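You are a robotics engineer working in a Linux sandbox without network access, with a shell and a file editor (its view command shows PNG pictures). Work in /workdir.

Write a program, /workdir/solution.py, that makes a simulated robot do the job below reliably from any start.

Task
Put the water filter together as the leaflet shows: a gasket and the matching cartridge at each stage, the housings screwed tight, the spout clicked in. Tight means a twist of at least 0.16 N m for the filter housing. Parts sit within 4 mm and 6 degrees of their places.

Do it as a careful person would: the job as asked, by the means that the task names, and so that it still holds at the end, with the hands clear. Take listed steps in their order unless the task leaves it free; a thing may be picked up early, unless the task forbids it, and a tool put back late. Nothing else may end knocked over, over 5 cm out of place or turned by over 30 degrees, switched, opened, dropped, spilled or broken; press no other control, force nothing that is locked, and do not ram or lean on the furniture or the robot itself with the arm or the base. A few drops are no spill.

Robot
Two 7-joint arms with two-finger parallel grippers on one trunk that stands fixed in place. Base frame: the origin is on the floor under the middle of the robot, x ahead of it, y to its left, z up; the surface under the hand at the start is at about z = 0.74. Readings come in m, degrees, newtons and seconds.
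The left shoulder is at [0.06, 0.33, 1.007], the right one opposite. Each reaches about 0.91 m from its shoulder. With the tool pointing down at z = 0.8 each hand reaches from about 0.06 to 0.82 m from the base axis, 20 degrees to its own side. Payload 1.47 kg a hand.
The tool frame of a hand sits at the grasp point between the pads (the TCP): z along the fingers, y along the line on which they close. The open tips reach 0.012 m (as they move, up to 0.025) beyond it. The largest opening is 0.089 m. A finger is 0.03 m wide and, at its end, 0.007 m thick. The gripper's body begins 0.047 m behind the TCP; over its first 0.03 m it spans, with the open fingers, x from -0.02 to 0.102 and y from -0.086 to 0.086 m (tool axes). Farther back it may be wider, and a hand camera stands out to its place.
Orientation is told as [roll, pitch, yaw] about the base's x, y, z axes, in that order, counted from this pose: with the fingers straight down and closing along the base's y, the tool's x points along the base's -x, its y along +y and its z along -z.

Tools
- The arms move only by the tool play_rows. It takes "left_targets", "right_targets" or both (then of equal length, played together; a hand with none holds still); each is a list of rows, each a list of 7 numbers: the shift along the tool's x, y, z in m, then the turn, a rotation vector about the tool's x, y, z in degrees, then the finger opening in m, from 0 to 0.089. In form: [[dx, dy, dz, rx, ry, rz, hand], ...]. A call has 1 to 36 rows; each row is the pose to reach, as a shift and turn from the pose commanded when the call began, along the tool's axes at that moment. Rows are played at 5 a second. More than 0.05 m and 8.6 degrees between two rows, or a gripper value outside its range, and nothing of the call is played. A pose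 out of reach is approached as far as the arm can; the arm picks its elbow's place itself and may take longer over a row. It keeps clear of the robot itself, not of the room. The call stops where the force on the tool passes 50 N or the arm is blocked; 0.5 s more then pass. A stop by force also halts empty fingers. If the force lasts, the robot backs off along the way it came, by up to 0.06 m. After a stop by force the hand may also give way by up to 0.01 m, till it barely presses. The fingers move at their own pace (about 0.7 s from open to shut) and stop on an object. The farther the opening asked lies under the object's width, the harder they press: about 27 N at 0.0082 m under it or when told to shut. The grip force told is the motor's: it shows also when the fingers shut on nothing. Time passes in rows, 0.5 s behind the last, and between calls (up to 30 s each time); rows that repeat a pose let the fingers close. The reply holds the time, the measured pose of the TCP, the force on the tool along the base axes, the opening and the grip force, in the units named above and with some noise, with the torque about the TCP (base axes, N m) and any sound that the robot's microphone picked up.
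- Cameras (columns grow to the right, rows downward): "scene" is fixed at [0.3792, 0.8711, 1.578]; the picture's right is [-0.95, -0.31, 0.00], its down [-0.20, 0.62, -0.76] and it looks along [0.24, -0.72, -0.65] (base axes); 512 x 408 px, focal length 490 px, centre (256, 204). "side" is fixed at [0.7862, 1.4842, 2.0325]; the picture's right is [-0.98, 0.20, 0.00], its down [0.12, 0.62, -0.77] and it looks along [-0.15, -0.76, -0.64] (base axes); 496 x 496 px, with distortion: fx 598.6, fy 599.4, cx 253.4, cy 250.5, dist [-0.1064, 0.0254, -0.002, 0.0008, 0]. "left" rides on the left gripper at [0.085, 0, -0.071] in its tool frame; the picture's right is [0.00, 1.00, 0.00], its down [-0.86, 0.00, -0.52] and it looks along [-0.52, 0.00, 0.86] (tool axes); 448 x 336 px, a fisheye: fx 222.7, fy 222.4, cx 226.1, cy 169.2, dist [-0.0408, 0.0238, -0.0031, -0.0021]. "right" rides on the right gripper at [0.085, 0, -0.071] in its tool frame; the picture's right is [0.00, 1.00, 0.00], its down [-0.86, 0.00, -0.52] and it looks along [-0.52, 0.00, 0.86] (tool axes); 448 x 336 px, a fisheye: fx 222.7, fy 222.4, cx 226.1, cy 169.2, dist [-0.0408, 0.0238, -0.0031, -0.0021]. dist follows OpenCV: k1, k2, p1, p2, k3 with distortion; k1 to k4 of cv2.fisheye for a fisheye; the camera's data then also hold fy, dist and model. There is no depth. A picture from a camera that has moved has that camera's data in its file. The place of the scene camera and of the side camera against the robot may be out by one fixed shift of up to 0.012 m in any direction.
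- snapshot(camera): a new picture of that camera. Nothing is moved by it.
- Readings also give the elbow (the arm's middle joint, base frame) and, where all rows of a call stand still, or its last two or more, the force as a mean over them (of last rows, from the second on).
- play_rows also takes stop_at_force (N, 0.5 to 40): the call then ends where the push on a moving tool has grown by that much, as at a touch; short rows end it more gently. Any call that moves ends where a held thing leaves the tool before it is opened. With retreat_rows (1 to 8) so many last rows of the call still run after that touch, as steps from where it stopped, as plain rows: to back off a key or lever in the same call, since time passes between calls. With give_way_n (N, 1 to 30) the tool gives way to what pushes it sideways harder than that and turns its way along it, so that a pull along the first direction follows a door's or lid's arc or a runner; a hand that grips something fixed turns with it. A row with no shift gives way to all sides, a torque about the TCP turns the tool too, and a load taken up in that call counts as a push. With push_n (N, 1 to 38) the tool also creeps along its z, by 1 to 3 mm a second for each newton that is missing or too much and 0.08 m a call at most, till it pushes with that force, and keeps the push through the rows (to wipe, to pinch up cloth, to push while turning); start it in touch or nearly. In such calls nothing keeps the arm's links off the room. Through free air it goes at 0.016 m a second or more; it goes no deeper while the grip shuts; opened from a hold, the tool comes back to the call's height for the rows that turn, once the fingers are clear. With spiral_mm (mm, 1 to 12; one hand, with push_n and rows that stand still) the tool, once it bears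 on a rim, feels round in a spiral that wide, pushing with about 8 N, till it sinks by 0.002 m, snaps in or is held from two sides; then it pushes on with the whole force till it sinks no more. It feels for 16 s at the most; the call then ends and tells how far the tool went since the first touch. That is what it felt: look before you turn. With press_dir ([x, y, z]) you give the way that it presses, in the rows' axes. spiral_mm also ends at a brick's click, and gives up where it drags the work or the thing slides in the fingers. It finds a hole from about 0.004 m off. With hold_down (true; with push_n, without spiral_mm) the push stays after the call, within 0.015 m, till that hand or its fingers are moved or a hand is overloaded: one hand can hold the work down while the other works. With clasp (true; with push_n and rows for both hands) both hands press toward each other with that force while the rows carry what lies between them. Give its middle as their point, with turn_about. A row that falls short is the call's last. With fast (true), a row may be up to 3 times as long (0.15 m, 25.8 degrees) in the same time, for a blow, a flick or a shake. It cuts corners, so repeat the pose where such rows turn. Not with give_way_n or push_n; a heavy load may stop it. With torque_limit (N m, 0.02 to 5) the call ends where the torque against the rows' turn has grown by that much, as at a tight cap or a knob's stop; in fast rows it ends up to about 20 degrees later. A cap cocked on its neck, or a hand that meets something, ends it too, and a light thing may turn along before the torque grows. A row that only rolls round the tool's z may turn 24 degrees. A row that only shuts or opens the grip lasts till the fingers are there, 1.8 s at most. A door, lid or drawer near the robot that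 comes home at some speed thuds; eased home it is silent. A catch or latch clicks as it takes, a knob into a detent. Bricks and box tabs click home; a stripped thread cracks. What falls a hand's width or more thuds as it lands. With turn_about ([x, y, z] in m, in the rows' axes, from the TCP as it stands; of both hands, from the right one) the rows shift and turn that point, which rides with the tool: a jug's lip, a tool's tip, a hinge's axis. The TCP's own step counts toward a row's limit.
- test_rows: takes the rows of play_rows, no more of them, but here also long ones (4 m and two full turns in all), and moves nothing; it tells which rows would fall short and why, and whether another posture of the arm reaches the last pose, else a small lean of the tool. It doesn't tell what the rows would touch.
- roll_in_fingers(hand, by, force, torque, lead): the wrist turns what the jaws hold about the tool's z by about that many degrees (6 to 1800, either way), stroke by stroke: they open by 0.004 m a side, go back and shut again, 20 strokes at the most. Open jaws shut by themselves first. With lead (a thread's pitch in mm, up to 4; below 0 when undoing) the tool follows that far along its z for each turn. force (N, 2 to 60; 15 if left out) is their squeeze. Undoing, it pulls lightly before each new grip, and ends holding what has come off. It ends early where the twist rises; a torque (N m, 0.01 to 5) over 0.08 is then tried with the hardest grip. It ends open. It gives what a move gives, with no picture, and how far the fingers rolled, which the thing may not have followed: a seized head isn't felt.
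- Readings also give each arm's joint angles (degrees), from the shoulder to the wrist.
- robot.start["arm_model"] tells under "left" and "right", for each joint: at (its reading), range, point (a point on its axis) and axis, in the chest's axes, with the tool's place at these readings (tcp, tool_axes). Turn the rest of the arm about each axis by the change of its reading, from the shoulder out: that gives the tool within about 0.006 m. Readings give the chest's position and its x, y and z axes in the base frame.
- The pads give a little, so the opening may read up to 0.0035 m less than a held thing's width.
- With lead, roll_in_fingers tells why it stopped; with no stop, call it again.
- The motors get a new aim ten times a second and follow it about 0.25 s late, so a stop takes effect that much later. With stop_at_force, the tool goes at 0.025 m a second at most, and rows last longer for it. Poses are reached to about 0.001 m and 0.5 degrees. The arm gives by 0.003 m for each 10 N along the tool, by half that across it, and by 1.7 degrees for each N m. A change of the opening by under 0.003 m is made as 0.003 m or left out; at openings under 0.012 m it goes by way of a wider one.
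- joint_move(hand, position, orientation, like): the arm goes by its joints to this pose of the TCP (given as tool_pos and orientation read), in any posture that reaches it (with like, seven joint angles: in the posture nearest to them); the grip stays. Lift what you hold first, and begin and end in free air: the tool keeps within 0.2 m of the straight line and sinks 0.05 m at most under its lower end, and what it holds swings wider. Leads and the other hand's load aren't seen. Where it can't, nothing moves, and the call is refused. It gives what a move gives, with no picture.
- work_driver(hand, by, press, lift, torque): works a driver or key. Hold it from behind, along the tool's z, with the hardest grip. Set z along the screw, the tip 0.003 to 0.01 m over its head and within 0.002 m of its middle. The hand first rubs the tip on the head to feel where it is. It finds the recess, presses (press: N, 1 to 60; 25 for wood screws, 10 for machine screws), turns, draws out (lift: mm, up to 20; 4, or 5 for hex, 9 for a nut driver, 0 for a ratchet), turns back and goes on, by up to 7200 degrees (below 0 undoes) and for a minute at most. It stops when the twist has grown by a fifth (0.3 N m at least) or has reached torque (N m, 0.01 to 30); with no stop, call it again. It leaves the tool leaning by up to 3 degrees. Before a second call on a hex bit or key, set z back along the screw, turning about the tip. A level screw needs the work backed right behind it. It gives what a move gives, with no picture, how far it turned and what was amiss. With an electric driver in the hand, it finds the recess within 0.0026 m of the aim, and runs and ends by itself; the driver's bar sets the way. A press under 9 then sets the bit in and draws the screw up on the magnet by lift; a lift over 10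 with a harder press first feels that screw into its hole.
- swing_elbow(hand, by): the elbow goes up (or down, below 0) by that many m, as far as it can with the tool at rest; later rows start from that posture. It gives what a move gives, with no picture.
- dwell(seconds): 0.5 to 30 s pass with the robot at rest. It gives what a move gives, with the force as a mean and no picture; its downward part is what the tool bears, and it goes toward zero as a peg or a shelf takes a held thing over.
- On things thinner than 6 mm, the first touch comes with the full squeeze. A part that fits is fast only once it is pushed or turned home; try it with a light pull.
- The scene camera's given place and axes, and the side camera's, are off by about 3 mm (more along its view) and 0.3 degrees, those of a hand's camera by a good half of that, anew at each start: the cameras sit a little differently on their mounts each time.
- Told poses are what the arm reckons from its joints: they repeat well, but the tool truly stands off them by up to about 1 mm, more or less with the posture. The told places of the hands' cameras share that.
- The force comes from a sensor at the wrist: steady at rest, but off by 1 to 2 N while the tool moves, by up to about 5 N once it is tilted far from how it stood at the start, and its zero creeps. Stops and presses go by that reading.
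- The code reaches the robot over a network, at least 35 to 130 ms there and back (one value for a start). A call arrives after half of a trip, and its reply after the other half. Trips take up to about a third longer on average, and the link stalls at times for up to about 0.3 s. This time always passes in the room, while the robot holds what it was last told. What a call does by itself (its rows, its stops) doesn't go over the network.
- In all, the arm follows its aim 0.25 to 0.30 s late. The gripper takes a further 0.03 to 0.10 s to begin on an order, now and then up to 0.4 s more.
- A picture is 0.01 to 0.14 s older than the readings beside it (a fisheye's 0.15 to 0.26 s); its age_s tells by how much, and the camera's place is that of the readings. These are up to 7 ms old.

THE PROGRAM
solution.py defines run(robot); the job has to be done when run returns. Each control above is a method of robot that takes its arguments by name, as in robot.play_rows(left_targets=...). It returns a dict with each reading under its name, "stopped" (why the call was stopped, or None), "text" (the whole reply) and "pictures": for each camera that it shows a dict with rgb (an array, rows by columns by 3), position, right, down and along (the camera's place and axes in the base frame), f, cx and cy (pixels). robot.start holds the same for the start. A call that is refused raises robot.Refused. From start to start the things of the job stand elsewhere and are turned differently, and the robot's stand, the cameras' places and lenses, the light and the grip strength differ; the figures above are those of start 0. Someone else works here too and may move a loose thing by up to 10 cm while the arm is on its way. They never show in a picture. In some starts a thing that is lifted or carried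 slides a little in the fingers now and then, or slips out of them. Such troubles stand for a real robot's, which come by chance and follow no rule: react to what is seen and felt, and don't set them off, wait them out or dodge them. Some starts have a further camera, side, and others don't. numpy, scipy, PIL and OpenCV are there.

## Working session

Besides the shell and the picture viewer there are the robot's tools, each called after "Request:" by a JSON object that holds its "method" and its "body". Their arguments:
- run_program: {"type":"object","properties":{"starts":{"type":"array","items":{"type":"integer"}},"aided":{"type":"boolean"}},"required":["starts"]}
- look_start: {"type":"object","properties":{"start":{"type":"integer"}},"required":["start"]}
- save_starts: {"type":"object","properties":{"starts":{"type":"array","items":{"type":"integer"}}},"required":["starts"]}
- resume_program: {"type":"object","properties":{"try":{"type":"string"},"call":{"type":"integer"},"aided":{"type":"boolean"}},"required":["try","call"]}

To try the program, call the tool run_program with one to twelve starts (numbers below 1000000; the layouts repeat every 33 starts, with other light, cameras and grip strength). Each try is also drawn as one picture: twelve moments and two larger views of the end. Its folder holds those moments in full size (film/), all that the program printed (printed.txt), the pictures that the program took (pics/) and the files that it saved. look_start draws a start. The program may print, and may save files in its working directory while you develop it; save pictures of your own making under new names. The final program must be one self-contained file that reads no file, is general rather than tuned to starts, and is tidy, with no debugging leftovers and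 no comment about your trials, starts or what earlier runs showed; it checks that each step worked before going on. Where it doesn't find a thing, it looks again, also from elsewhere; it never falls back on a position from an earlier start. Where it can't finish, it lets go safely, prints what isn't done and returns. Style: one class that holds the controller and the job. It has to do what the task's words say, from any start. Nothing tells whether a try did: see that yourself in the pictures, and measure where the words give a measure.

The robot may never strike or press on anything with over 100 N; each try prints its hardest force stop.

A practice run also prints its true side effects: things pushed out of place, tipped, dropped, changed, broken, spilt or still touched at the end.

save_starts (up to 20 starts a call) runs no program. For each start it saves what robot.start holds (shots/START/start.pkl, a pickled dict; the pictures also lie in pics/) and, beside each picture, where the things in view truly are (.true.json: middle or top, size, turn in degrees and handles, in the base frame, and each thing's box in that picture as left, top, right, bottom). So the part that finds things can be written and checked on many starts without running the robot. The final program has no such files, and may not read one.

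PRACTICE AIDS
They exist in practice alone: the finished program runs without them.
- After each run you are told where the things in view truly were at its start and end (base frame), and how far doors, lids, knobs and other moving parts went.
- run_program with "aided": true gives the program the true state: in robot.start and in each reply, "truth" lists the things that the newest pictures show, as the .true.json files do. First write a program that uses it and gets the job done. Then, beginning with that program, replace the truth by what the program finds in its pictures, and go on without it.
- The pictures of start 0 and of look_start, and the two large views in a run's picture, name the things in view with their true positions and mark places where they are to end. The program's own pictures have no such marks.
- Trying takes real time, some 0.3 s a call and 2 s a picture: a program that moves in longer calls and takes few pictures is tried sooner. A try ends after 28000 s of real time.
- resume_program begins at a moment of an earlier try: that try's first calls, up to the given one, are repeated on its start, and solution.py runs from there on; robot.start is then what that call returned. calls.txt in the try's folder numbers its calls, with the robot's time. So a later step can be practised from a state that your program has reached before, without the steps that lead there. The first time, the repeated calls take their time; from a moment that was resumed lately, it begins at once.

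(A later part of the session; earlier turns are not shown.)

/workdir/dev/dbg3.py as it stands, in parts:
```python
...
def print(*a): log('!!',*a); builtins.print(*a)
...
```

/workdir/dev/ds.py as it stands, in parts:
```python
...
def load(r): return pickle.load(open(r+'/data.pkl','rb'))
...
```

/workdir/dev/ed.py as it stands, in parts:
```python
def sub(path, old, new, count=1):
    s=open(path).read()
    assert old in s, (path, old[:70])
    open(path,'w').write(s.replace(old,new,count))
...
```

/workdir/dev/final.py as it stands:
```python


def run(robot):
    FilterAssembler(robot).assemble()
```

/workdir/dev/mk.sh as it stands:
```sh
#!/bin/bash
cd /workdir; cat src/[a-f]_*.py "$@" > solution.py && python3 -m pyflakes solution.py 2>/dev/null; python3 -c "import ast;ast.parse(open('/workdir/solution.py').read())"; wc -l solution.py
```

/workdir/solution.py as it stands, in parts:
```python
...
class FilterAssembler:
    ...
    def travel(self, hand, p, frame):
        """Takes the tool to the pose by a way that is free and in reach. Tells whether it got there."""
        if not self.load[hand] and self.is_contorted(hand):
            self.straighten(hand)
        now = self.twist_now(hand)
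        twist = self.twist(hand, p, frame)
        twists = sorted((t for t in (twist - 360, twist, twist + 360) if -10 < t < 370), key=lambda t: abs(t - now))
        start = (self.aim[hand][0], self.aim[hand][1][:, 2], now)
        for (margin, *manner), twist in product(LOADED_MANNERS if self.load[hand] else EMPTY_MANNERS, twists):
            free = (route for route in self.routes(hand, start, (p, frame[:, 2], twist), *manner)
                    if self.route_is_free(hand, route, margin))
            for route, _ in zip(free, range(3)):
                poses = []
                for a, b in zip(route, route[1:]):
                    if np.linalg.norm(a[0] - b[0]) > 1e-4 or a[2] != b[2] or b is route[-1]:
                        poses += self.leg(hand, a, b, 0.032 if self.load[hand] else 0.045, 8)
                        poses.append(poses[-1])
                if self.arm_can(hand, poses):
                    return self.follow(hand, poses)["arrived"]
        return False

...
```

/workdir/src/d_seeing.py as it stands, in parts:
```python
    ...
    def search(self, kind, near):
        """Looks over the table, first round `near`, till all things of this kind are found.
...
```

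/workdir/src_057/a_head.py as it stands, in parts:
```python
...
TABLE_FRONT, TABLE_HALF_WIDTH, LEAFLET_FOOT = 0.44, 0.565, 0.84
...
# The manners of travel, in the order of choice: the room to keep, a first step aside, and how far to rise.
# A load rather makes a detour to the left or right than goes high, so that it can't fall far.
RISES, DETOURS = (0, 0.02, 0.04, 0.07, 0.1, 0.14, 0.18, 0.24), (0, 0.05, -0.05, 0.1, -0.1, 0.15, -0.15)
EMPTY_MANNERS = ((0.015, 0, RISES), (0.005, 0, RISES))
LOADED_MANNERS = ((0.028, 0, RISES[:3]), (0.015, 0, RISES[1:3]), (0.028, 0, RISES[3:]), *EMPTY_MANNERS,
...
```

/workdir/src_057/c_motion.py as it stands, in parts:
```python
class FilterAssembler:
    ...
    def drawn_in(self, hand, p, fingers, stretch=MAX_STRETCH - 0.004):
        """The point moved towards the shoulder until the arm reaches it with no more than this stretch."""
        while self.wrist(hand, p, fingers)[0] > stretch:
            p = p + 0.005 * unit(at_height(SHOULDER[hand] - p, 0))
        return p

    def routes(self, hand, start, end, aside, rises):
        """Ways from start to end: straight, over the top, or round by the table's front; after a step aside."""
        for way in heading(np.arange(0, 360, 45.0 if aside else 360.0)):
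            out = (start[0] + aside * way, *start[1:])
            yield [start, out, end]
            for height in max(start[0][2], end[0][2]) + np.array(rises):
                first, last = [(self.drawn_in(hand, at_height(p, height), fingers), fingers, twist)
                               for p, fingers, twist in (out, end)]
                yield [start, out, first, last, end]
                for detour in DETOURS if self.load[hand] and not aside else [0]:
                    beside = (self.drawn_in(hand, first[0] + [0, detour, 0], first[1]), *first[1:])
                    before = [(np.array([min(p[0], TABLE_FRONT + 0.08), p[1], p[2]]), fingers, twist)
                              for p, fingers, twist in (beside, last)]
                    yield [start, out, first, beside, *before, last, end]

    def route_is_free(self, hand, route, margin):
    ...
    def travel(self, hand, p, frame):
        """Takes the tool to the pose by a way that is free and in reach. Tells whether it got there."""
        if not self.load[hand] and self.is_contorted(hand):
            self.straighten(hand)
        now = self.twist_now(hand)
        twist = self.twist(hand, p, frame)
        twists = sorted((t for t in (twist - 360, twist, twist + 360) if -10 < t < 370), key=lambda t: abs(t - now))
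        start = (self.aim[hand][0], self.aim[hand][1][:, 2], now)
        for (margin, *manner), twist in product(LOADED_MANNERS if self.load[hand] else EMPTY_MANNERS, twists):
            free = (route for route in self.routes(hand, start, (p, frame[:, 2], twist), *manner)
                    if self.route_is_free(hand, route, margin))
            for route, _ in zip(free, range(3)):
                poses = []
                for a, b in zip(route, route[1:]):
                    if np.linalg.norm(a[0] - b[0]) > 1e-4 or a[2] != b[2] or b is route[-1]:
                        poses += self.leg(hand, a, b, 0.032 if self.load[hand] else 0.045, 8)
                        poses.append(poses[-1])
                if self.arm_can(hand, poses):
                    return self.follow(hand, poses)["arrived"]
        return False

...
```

View /workdir/view/v1.png

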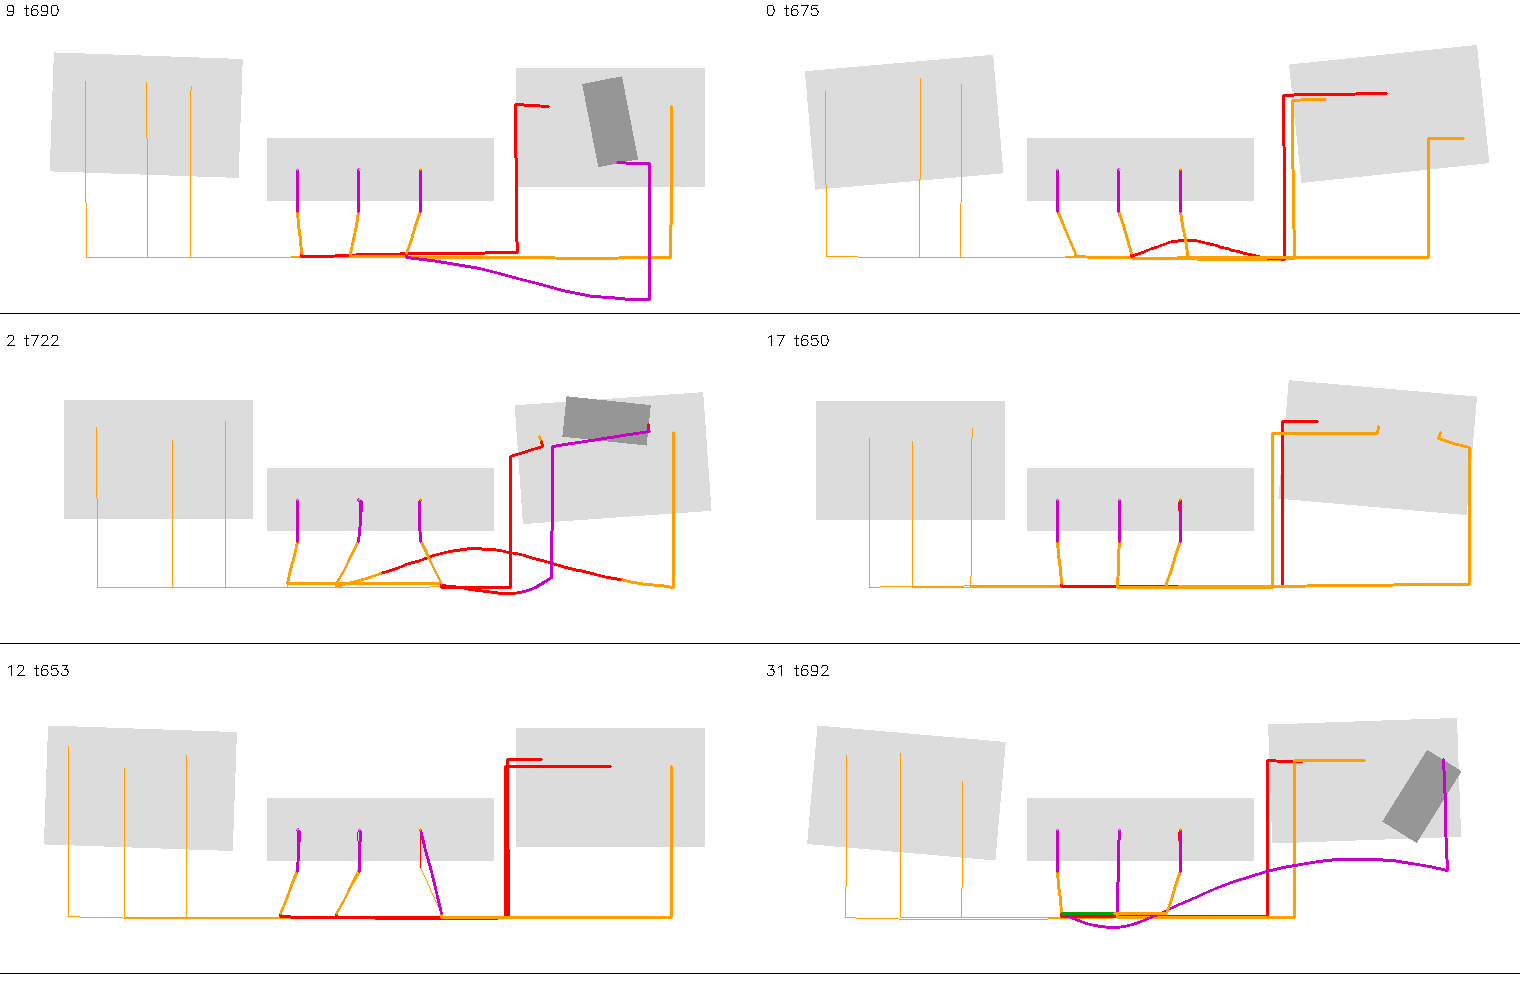

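```bash
cd /workdir; for f in runs/0[3-5]*/log.txt; do python3 - "$f" <<'EOF'
import sys,re
f=sys.argv[1]; L=open(f).read().split('\n')
for i,l in enumerate(L):
    m=re.search(r'Trouble: the (\w+) slipped',l)
    if m:
        k=m.group(1); prev=[x for x in L[:i] if ' grip ' in x][-1:]; 
        before=[x for x in L[:i] if re.search(r'v\d+ %s OK'%k,x)][-1:]
        after=[x for x in L[i:] if re.search(r'v\d+ %s OK 1 '%k,x)][:1]
        nprev=[x.split()[1] for x in L[max(0,i-4):i] if len(x.split())>1]
        g=lambda xs:(re.search(r'\] err|\] tilt',xs[0]) and re.search(r'(\[[^\]]*\]).*(tilt \S+)',xs[0]).groups()) if xs else None
        print(f[5:17],k,'lean',re.search(r'lean (\d+)',prev[0]).group(1) if prev else None,'from',g(before),'->',g(after))
EOF
done
```

```text
030_start14/ spout lean 1 from ('[670.8 -297.9 836.6]', 'tilt 1.6/2') -> ('[550.5 -83.1 767.5]', 'tilt 103.8/105')
030_start140 spout lean 2 from ('[667.8 -198.7 836.4]', 'tilt 2.2/2') -> ('[643.1 -44.5 867.5]', 'tilt 1.8/2')
030_start17/ spout lean 2 from ('[674.9 -403.6 836.7]', 'tilt 2.5/2') -> ('[550.6 -182.3 767.7]', 'tilt 105.0/106')
030_start45/ spout lean 2 from ('[656.7 -347.4 836.5]', 'tilt 2.7/2') -> ('[541.0 -124.8 767.5]', 'tilt 105.8/105')
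031_start154 gasket lean 0 from ('[662.7 315.7 755.0]', 'tilt 0.0/0') -> ('[524.3 313.0 742.0]', 'tilt 0.0/0')
031_start154 gasket lean 0 from ('[524.3 313.4 742.0]', 'tilt 0.0/0') -> ('[644.8 17.6 775.2]', 'tilt 3.0/0')
031_start154 carbon lean 0 from ('[726.2 296.9 791.5]', 'tilt 0.0/0') -> ('[520.8 217.4 787.5]', 'tilt 0.0/0')
031_start154 housing lean 0 from ('[527.0 2.4 800.5]', 'tilt 0.0/0') -> ('[521.5 -85.5 800.5]', 'tilt 0.0/0')
031_start157 sediment lean 0 from ('[759.4 320.1 791.5]', 'tilt 0.0/0') -> ('[553.7 319.8 787.5]', 'tilt 0.0/0')
031_start158 mineral lean 10 from ('[746.0 427.9 791.6]', 'tilt 0.0/0') -> ('[564.2 345.0 760.0]', 'tilt 91.0/90')
031_start164 carbon lean 0 from ('[742.8 170.5 791.5]', 'tilt 0.0/0') -> ('[551.3 150.5 756.9]', 'tilt 88.5/90')
031_start178 gasket lean 4 from ('[661.8 226.7 755.0]', 'tilt 0.0/0') -> ('[503.0 -117.6 742.0]', 'tilt 0.0/180')
031_start178 gasket lean 0 from ('[502.6 -117.4 742.0]', 'tilt 0.0/180') -> ('[504.7 -117.0 742.0]', 'tilt 0.0/180')
031_start178 gasket lean 0 from ('[505.1 -117.6 742.0]', 'tilt 0.0/180') -> ('[504.5 -117.3 742.0]', 'tilt 0.0')
031_start178 gasket lean 0 from ('[503.6 -117.1 742.0]', 'tilt 0.0/180') -> ('[504.7 -117.5 742.0]', 'tilt 0.0/180')
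031_start178 gasket lean 0 from ('[504.1 -117.6 742.0]', 'tilt 0.0/180') -> ('[505.9 -118.3 742.0]', 'tilt 0.0/180')
031_start178 gasket lean 0 from ('[505.6 -117.9 742.0]', 'tilt 0.0/180') -> ('[505.4 -117.8 742.0]', 'tilt 0.0/180')
031_start178 gasket lean 0 from ('[505.4 -118.1 742.0]', 'tilt 0.0/180') -> None
036_start0/l gasket lean 4 from ('[682.4 235.0 755.0]', 'tilt 0.0/0') -> ('[674.3 322.9 755.0]', 'tilt 0.0/0')
036_start0/l gasket lean 0 from ('[665.4 410.6 755.0]', 'tilt 0.0/0') -> ('[636.2 379.2 755.0]', 'tilt 0.0/2')
036_start0/l gasket lean 0 from ('[636.3 379.6 755.0]', 'tilt 0.0/2') -> ('[643.8 106.1 773.7]', 'tilt 1.7/0')
036_start154 gasket lean 4 from ('[663.7 228.1 755.0]', 'tilt 0.0/0') -> ('[640.4 -69.2 781.6]', 'tilt 19.0/19')
036_start154 gasket lean 0 from ('[662.9 313.6 755.0]', 'tilt 0.0/0') -> ('[633.5 283.3 755.0]', 'tilt 0.0/1')
036_start154 gasket lean 0 from ('[634.0 282.1 755.0]', 'tilt 0.0/1') -> ('[663.2 401.7 755.0]', 'tilt 0.0/0')
036_start164 gasket lean 8 from ('[658.9 180.8 755.0]', 'tilt 0.0/0') -> ('[670.1 270.4 755.0]', 'tilt 0.0/0')
036_start164 gasket lean 0 from ('[683.2 357.9 755.0]', 'tilt 0.0/0') -> ('[649.1 320.1 746.0]', 'tilt 0.0/12')
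036_start164 gasket lean 0 from ('[648.4 321.3 746.0]', 'tilt 0.0/12') -> ('[650.8 56.7 784.4]', 'tilt 17.4/19')
036_start17/ gasket lean 16 from ('[662.4 129.9 755.0]', 'tilt 0.0/0') -> ('[661.5 217.5 755.0]', 'tilt 0.0/0')
036_start17/ gasket lean 0 from ('[663.1 304.8 755.0]', 'tilt 0.0/0') -> ('[632.8 272.9 755.0]', 'tilt 0.0/1')
036_start17/ gasket lean 0 from ('[632.8 272.9 755.0]', 'tilt 0.0/1') -> ('[643.6 7.5 774.6]', 'tilt 1.4/0')
036_start178 gasket lean 4 from ('[661.7 226.4 755.0]', 'tilt 0.0/0') -> ('[662.9 314.6 755.0]', 'tilt 0.0/0')
036_start178 gasket lean 0 from ('[662.5 401.9 755.0]', 'tilt 0.0/0') -> ('[633.8 371.6 755.0]', 'tilt 0.0/1')
036_start178 gasket lean 0 from ('[633.7 371.4 755.0]', 'tilt 0.0/1') -> None
036_start41/ gasket lean 0 from ('[663.3 342.5 755.0]', 'tilt 0.0/0') -> ('[677.6 429.2 754.9]', 'tilt 0.0/0')
036_start41/ gasket lean 0 from ('[692.2 517.3 755.0]', 'tilt 0.0/0') -> None
038_start0/l gasket lean 4 from ('[683.3 235.4 755.0]', 'tilt 0.0/0') -> ('[675.2 323.1 755.0]', 'tilt 0.0/0')
038_start0/l gasket lean 0 from ('[666.5 409.8 755.0]', 'tilt 0.0/0') -> ('[636.5 376.7 755.0]', 'tilt 0.0/3')
038_start154 gasket lean 4 from ('[663.3 227.6 755.0]', 'tilt 0.0/0') -> ('[663.3 315.3 755.0]', 'tilt 0.0/0')
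038_start154 gasket lean 0 from ('[664.1 402.1 755.0]', 'tilt 0.0/0') -> ('[634.7 370.7 755.0]', 'tilt 0.0/1')
038_start164 gasket lean 8 from ('[658.2 179.8 755.0]', 'tilt 0.0/0') -> ('[669.9 266.8 755.0]', 'tilt 0.0/0')
038_start164 gasket lean 0 from ('[680.3 354.6 755.0]', 'tilt 0.0/0') -> ('[650.1 319.9 755.0]', 'tilt 0.0/1')
038_start17/ gasket lean 16 from ('[662.0 129.2 755.0]', 'tilt 0.0/0') -> ('[661.9 216.9 755.0]', 'tilt 0.0/0')
038_start17/ gasket lean 0 from ('[661.8 304.2 755.0]', 'tilt 0.0/0') -> ('[632.3 271.3 755.0]', 'tilt 0.0/1')
038_start178 gasket lean 4 from ('[661.7 226.5 755.0]', 'tilt 0.0/0') -> ('[663.1 314.5 755.0]', 'tilt 0.0/0')
038_start178 gasket lean 0 from ('[662.5 402.6 755.0]', 'tilt 0.0/0') -> ('[633.8 370.9 755.0]', 'tilt 0.0/1')
038_start41/ gasket lean 0 from ('[663.7 342.3 755.0]', 'tilt 0.0/0') -> ('[677.9 429.4 754.9]', 'tilt 0.0/0')
038_start41/ gasket lean 0 from ('[692.2 516.2 755.0]', 'tilt 0.0/0') -> ('[657.9 478.0 753.1]', 'tilt 10.6/12')
040_start203 carbon lean 0 from ('[724.2 209.2 791.5]', 'tilt 0.0/0') -> ('[563.4 195.0 756.9]', 'tilt 88.8/90')
040_start226 mineral lean 10 from ('[754.7 415.4 791.5]', 'tilt 0.0/0') -> ('[499.5 -159.4 761.1]', 'tilt 91.3/90')
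040_start226 carbon lean 0 from ('[727.1 263.6 791.5]', 'tilt 0.0/0') -> ('[519.6 42.7 787.5]', 'tilt 0.0/0')
040_start226 sediment lean 0 from ('[731.3 346.4 791.5]', 'tilt 0.0/0') -> ('[517.8 303.8 787.5]', 'tilt 0.0/0')
042_start10/ mineral lean 10 from ('[753.4 411.2 791.5]', 'tilt 0.0/0') -> ('[564.6 463.9 756.4]', 'tilt 90.7/90')
042_start10/ carbon lean 0 from ('[741.9 235.9 791.5]', 'tilt 0.0/0') -> ('[745.6 236.4 791.5]', 'tilt 0.0/0')
042_start12/ sediment lean 0 from ('[730.6 301.8 791.5]', 'tilt 0.0/0') -> ('[520.7 183.7 787.5]', 'tilt 0.0/0')
043_start10/ mineral lean 10 from ('[752.9 411.3 791.5]', 'tilt 0.0/0') -> ('[526.8 404.3 787.5]', 'tilt 0.0/0')
043_start10/ mineral lean 10 from ('[526.9 404.5 787.5]', 'tilt 0.0/0') -> None
043_start14/ carbon lean 0 from ('[752.5 221.8 791.6]', 'tilt 0.0/0') -> ('[496.6 126.3 757.7]', 'tilt 90.7/90')
043_start23/ carbon lean 10 from ('[764.1 220.1 791.4]', 'tilt 0.0/0') -> ('[563.0 6.5 787.5]', 'tilt 0.0/0')
043_start23/ sediment lean 0 from ('[755.0 334.6 791.5]', 'tilt 0.0/0') -> ('[524.6 79.3 787.5]', 'tilt 0.0/0')
043_start6/l mineral lean 10 from ('[769.9 403.2 791.5]', 'tilt 0.0/0') -> ('[527.4 -81.7 787.5]', 'tilt 0.0/0')
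043_start6/l sediment lean 10 from ('[768.0 315.2 791.5]', 'tilt 0.0/0') -> ('[542.9 86.0 759.8]', 'tilt 90.0/90')
043_start6/l housing lean 10 from ('[769.6 -363.0 804.6]', 'tilt 0.0/0') -> ('[761.8 -366.4 804.5]', 'tilt 0.0/0')
044_start14/ housing lean 0 from ('[526.3 -79.4 800.5]', 'tilt 0.0/0') -> ('[558.1 121.7 789.3]', 'tilt 111.5/111')
044_start6/l sediment lean 10 from ('[768.9 314.6 791.6]', 'tilt 0.0/0') -> ('[521.0 272.0 787.5]', 'tilt 0.0/0')
045_start228 mineral lean 10 from ('[771.6 458.0 791.5]', 'tilt 0.0') -> ('[768.4 456.4 791.5]', 'tilt 0.0')
045_start300 mineral lean 0 from ('[730.2 539.0 791.5]', 'tilt 0.0') -> ('[768.1 638.9 759.6]', 'tilt 90.3')
045_start304 housing lean 10 from ('[789.2 -451.6 804.5]', 'tilt 0.0') -> None
045_start306 carbon lean 0 from ('[525.2 -0.5 787.5]', 'tilt 0.0') -> ('[539.0 76.5 787.5]', 'tilt 0.0')
045_start307 carbon lean 0 from ('[739.9 235.5 791.5]', 'tilt 0.0') -> ('[742.4 235.5 791.5]', 'tilt 0.0')
045_start307 carbon lean 0 from ('[743.2 234.9 791.5]', 'tilt 0.0') -> ('[521.8 74.8 787.5]', 'tilt 0.0')
045_start309 carbon lean 0 from ('[750.5 214.6 791.5]', 'tilt 0.0') -> ('[517.1 216.4 787.5]', 'tilt 0.0')
045_start310 mineral lean 10 from ('[745.2 403.5 791.5]', 'tilt 0.0') -> ('[520.3 -75.7 787.5]', 'tilt 0.0')
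045_start310 carbon lean 0 from ('[746.9 228.3 791.5]', 'tilt 0.0') -> ('[519.4 45.2 787.5]', 'tilt 0.0')
049_start315 mineral lean 18 from ('[736.4 353.1 791.5]', 'tilt 0.0') -> ('[525.0 -74.4 787.5]', 'tilt 0.0')
049_start315 sediment lean 0 from ('[748.9 288.6 791.5]', 'tilt 0.0') -> ('[519.6 252.8 787.5]', 'tilt 0.0')
049_start315 housing lean 10 from ('[747.0 -324.7 804.5]', 'tilt 0.0') -> ('[751.4 -413.2 804.5]', 'tilt 0.0')
049_start316 housing lean 25 from ('[768.5 -248.7 804.5]', 'tilt 0.0') -> ('[766.4 -247.0 804.5]', 'tilt 0.0')
057_start339 mineral lean 10 from ('[768.3 459.2 791.5]', 'tilt 0.0') -> None
057_start342 spout lean 2 from ('[657.1 -347.5 836.3]', 'tilt 2.2') -> None
057_start345 gasket lean 0 from ('[682.3 328.6 754.9]', 'tilt 0.0') -> ('[684.3 330.2 755.0]', 'tilt 0.0')
```

```bash
cd /workdir/dev; cat ed.py; python3 - <<'EOF'
from ed import *
sub(A,'''# A load rather makes a detour to the left or right than goes high, so that it can't fall far.
RISES, DETOURS = (0, 0.02, 0.04, 0.07, 0.1, 0.14, 0.18, 0.24), (0, 0.05, -0.05, 0.1, -0.1, 0.15, -0.15)
''','''# A load rather makes a detour to the left or right than goes high, so that it can't fall far,
# and passes in front of the base in the lane that is farthest from the table's edge.
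RISES, DETOURS = (0, 0.02, 0.04, 0.07, 0.1, 0.14, 0.18, 0.24), (0, 0.05, -0.05, 0.1, -0.1, 0.15, -0.15)
LANES = (TABLE_FRONT + 0.115, TABLE_FRONT + 0.1, TABLE_FRONT + 0.08)
''')
sub(C,'''                for detour in DETOURS if self.load[hand] and not aside else [0]:
                    beside = (self.drawn_in(hand, first[0] + [0, detour, 0], first[1]), *first[1:])
                    before = [(np.array([min(p[0], TABLE_FRONT + 0.08), p[1], p[2]]), fingers, twist)
                              for p, fingers, twist in (beside, last)]
                    yield [start, out, first, beside, *before, last, end]
''','''                for detour, lane in product(DETOURS, LANES) if self.load[hand] and not aside else [(0, LANES[-1])]:
                    beside = (self.drawn_in(hand, first[0] + [0, detour, 0], first[1]), *first[1:])
                    before = [(np.array([lane if self.load[hand] else min(p[0], lane), *p[1:]]), fingers, twist)
                              for p, fingers, twist in (beside, last)]
                    yield [start, out, first, beside, *before, last, end]
''')
sub(C,'0.032 if self.load[hand] else 0.045, 8)','0.022 if self.load[hand] else 0.045, 8)')
EOF
cd ..; time python3 dev/q36.py "[9,0,2,17,12,31]" view/v1.png
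```

```text
def sub(path, old, new, count=1):
    s=open(path).read()
    assert old in s, (path, old[:70])
    open(path,'w').write(s.replace(old,new,count))
def between(path, a, b, new):
    s=open(path).read(); i=s.index(a); j=s.index(b,i) if b else len(s)
    open(path,'w').write(s[:i]+new+s[j:])
A,B,C,D,E,F=['/workdir/src/'+n for n in('a_head.py','b_vision.py','c_motion.py','d_seeing.py','e_handling.py','f_job.py')]
9 t 712 gL:0 gL:0 gL:0 mL:10 cL:0 sL:10 hR:25 hL:0 hR:18 hL:0 hR:0 RELAY(89) hR:10 hR:0 sR:2
0 t 696 gL:4 gL:0 gL:0 mL:10 cL:10 sL:10 hR:18 hL:0 hR:10 hL:0 hR:0 hR:0 sR:2
2 t 740 gL:0 gL:0 gL:0 mL:10 cL:0 sL:0 hR:0 RELAY(0) hL:0 hL:0 hR:18 hL:0 hR:0 RELAY(89) hL:0 hL:0 sR:2
17 t 672 gL:16 gL:4 gL:0 mL:18 cL:10 sL:0 hR:10 hL:0 hR:0 hR:0 hR:10 hR:0 sR:2
12 t 674 gL:8 gL:0 gL:0 mL:18 cL:0 sL:0 hR:10 hL:0 hR:0 hR:0 hR:0 x hR:0 sR:2
31 t 712 gL:16 gL:4 gL:0 mL:18 cL:10 sL:0 hR:10 hL:0 hR:0 x hR:0 hR:15 RELAY(75) hR:0 hR:0 sR:2
cart rows/start 245.16666666666666 path 1.9516404524544686
  x 0 0.53 rows [18, 12, 0, 0] path [np.float64(0.0), np.float64(0.04), np.float64(0.0), np.float64(0.0)]
  x 0.53 0.56 rows [0, 61, 0, 0] path [np.float64(0.0), np.float64(1.12), np.float64(0.0), np.float64(0.0)]
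  x 0.56 0.6 rows [0, 15, 12, 0] path [np.float64(0.0), np.float64(0.23), np.float64(0.0), np.float64(0.0)]
  x 0.6 1 rows [9, 37, 81, 0] path [np.float64(0.0), np.float64(0.4), np.float64(0.16), np.float64(0.0)]
hous rows/start 342.6666666666667 path 2.2029302212011923
  x 0 0.53 rows [28, 31, 4, 6] path [np.float64(0.01), np.float64(0.36), np.float64(0.02), np.float64(0.06)]
  x 0.53 0.56 rows [0, 14, 24, 4] path [np.float64(0.0), np.float64(0.25), np.float64(0.38), np.float64(0.06)]
  x 0.56 0.6 rows [0, 10, 12, 15] path [np.float64(0.0), np.float64(0.15), np.float64(0.09), np.float64(0.05)]
  x 0.6 1 rows [7, 33, 69, 81] path [np.float64(0.0), np.float64(0.23), np.float64(0.24), np.float64(0.31)]
real	1m6.847s
user	1m6.550s
sys	0m0.376s
```

View /workdir/view/v1.png

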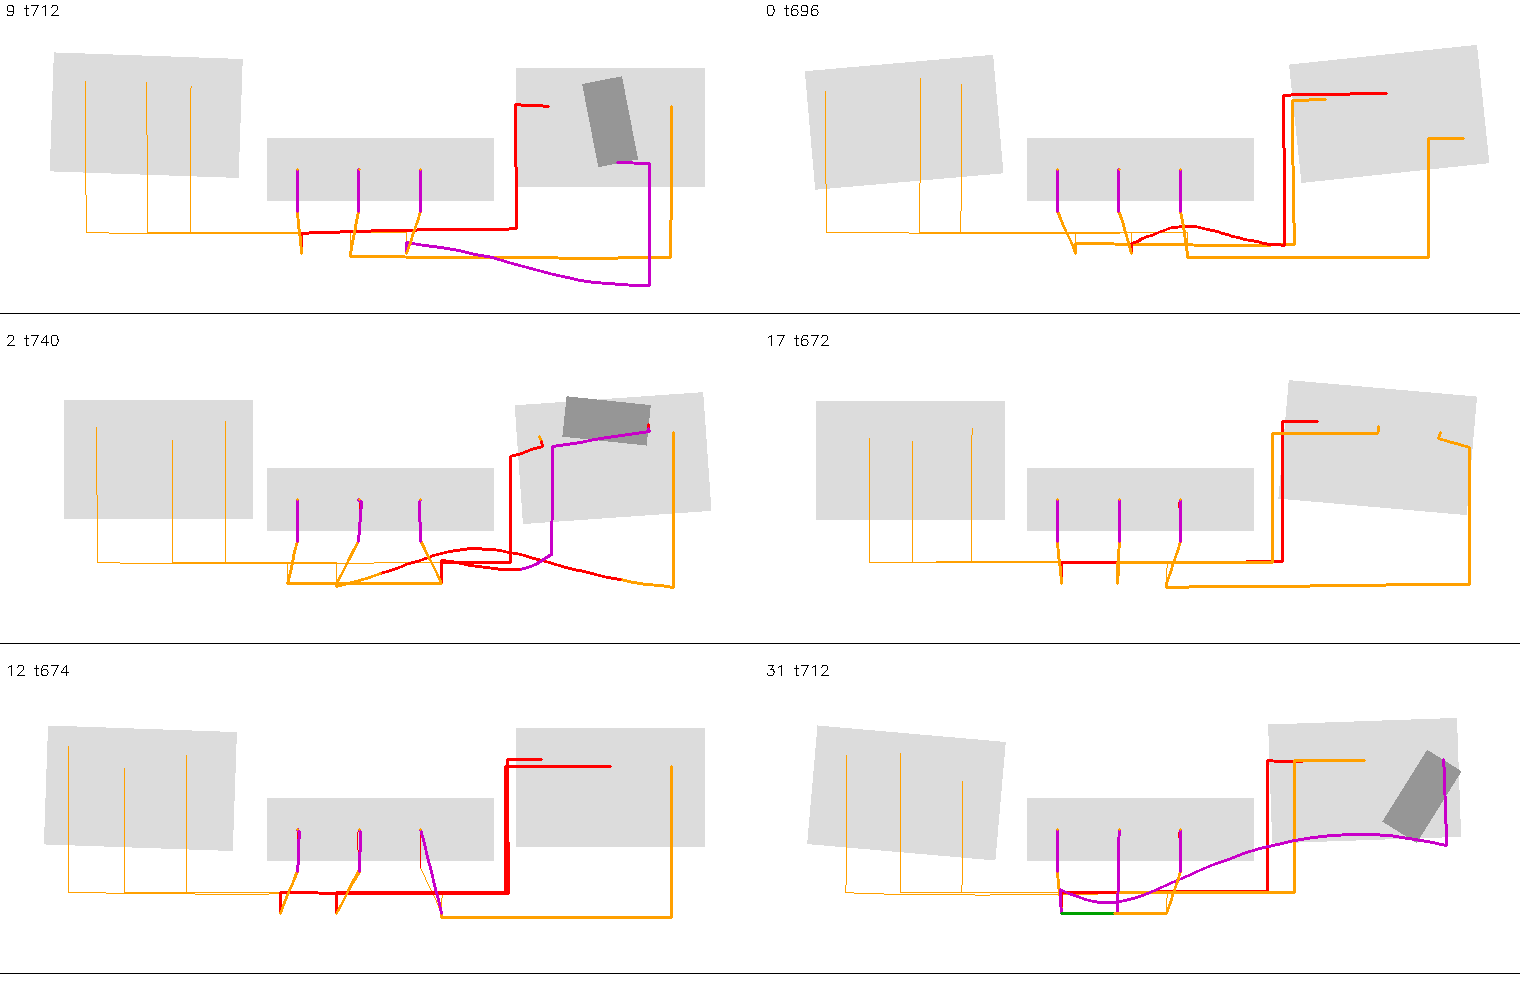

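```bash
cd /workdir/dev; python3 - <<'EOF'
from ed import *
sub(C,'for route, _ in zip(free, range(3)):','for route, _ in zip(free, range(5)):')
EOF
cd ..; dev/mk.sh dev/final.py; python3 dev/lint.py; cp -r src src_059; cp solution.py final_059.py; dev/mk.sh dev/dbg3.py
```

```text
1657 solution.py
unused run
no such set() unused set()
long lines 0
1730 solution.py
```

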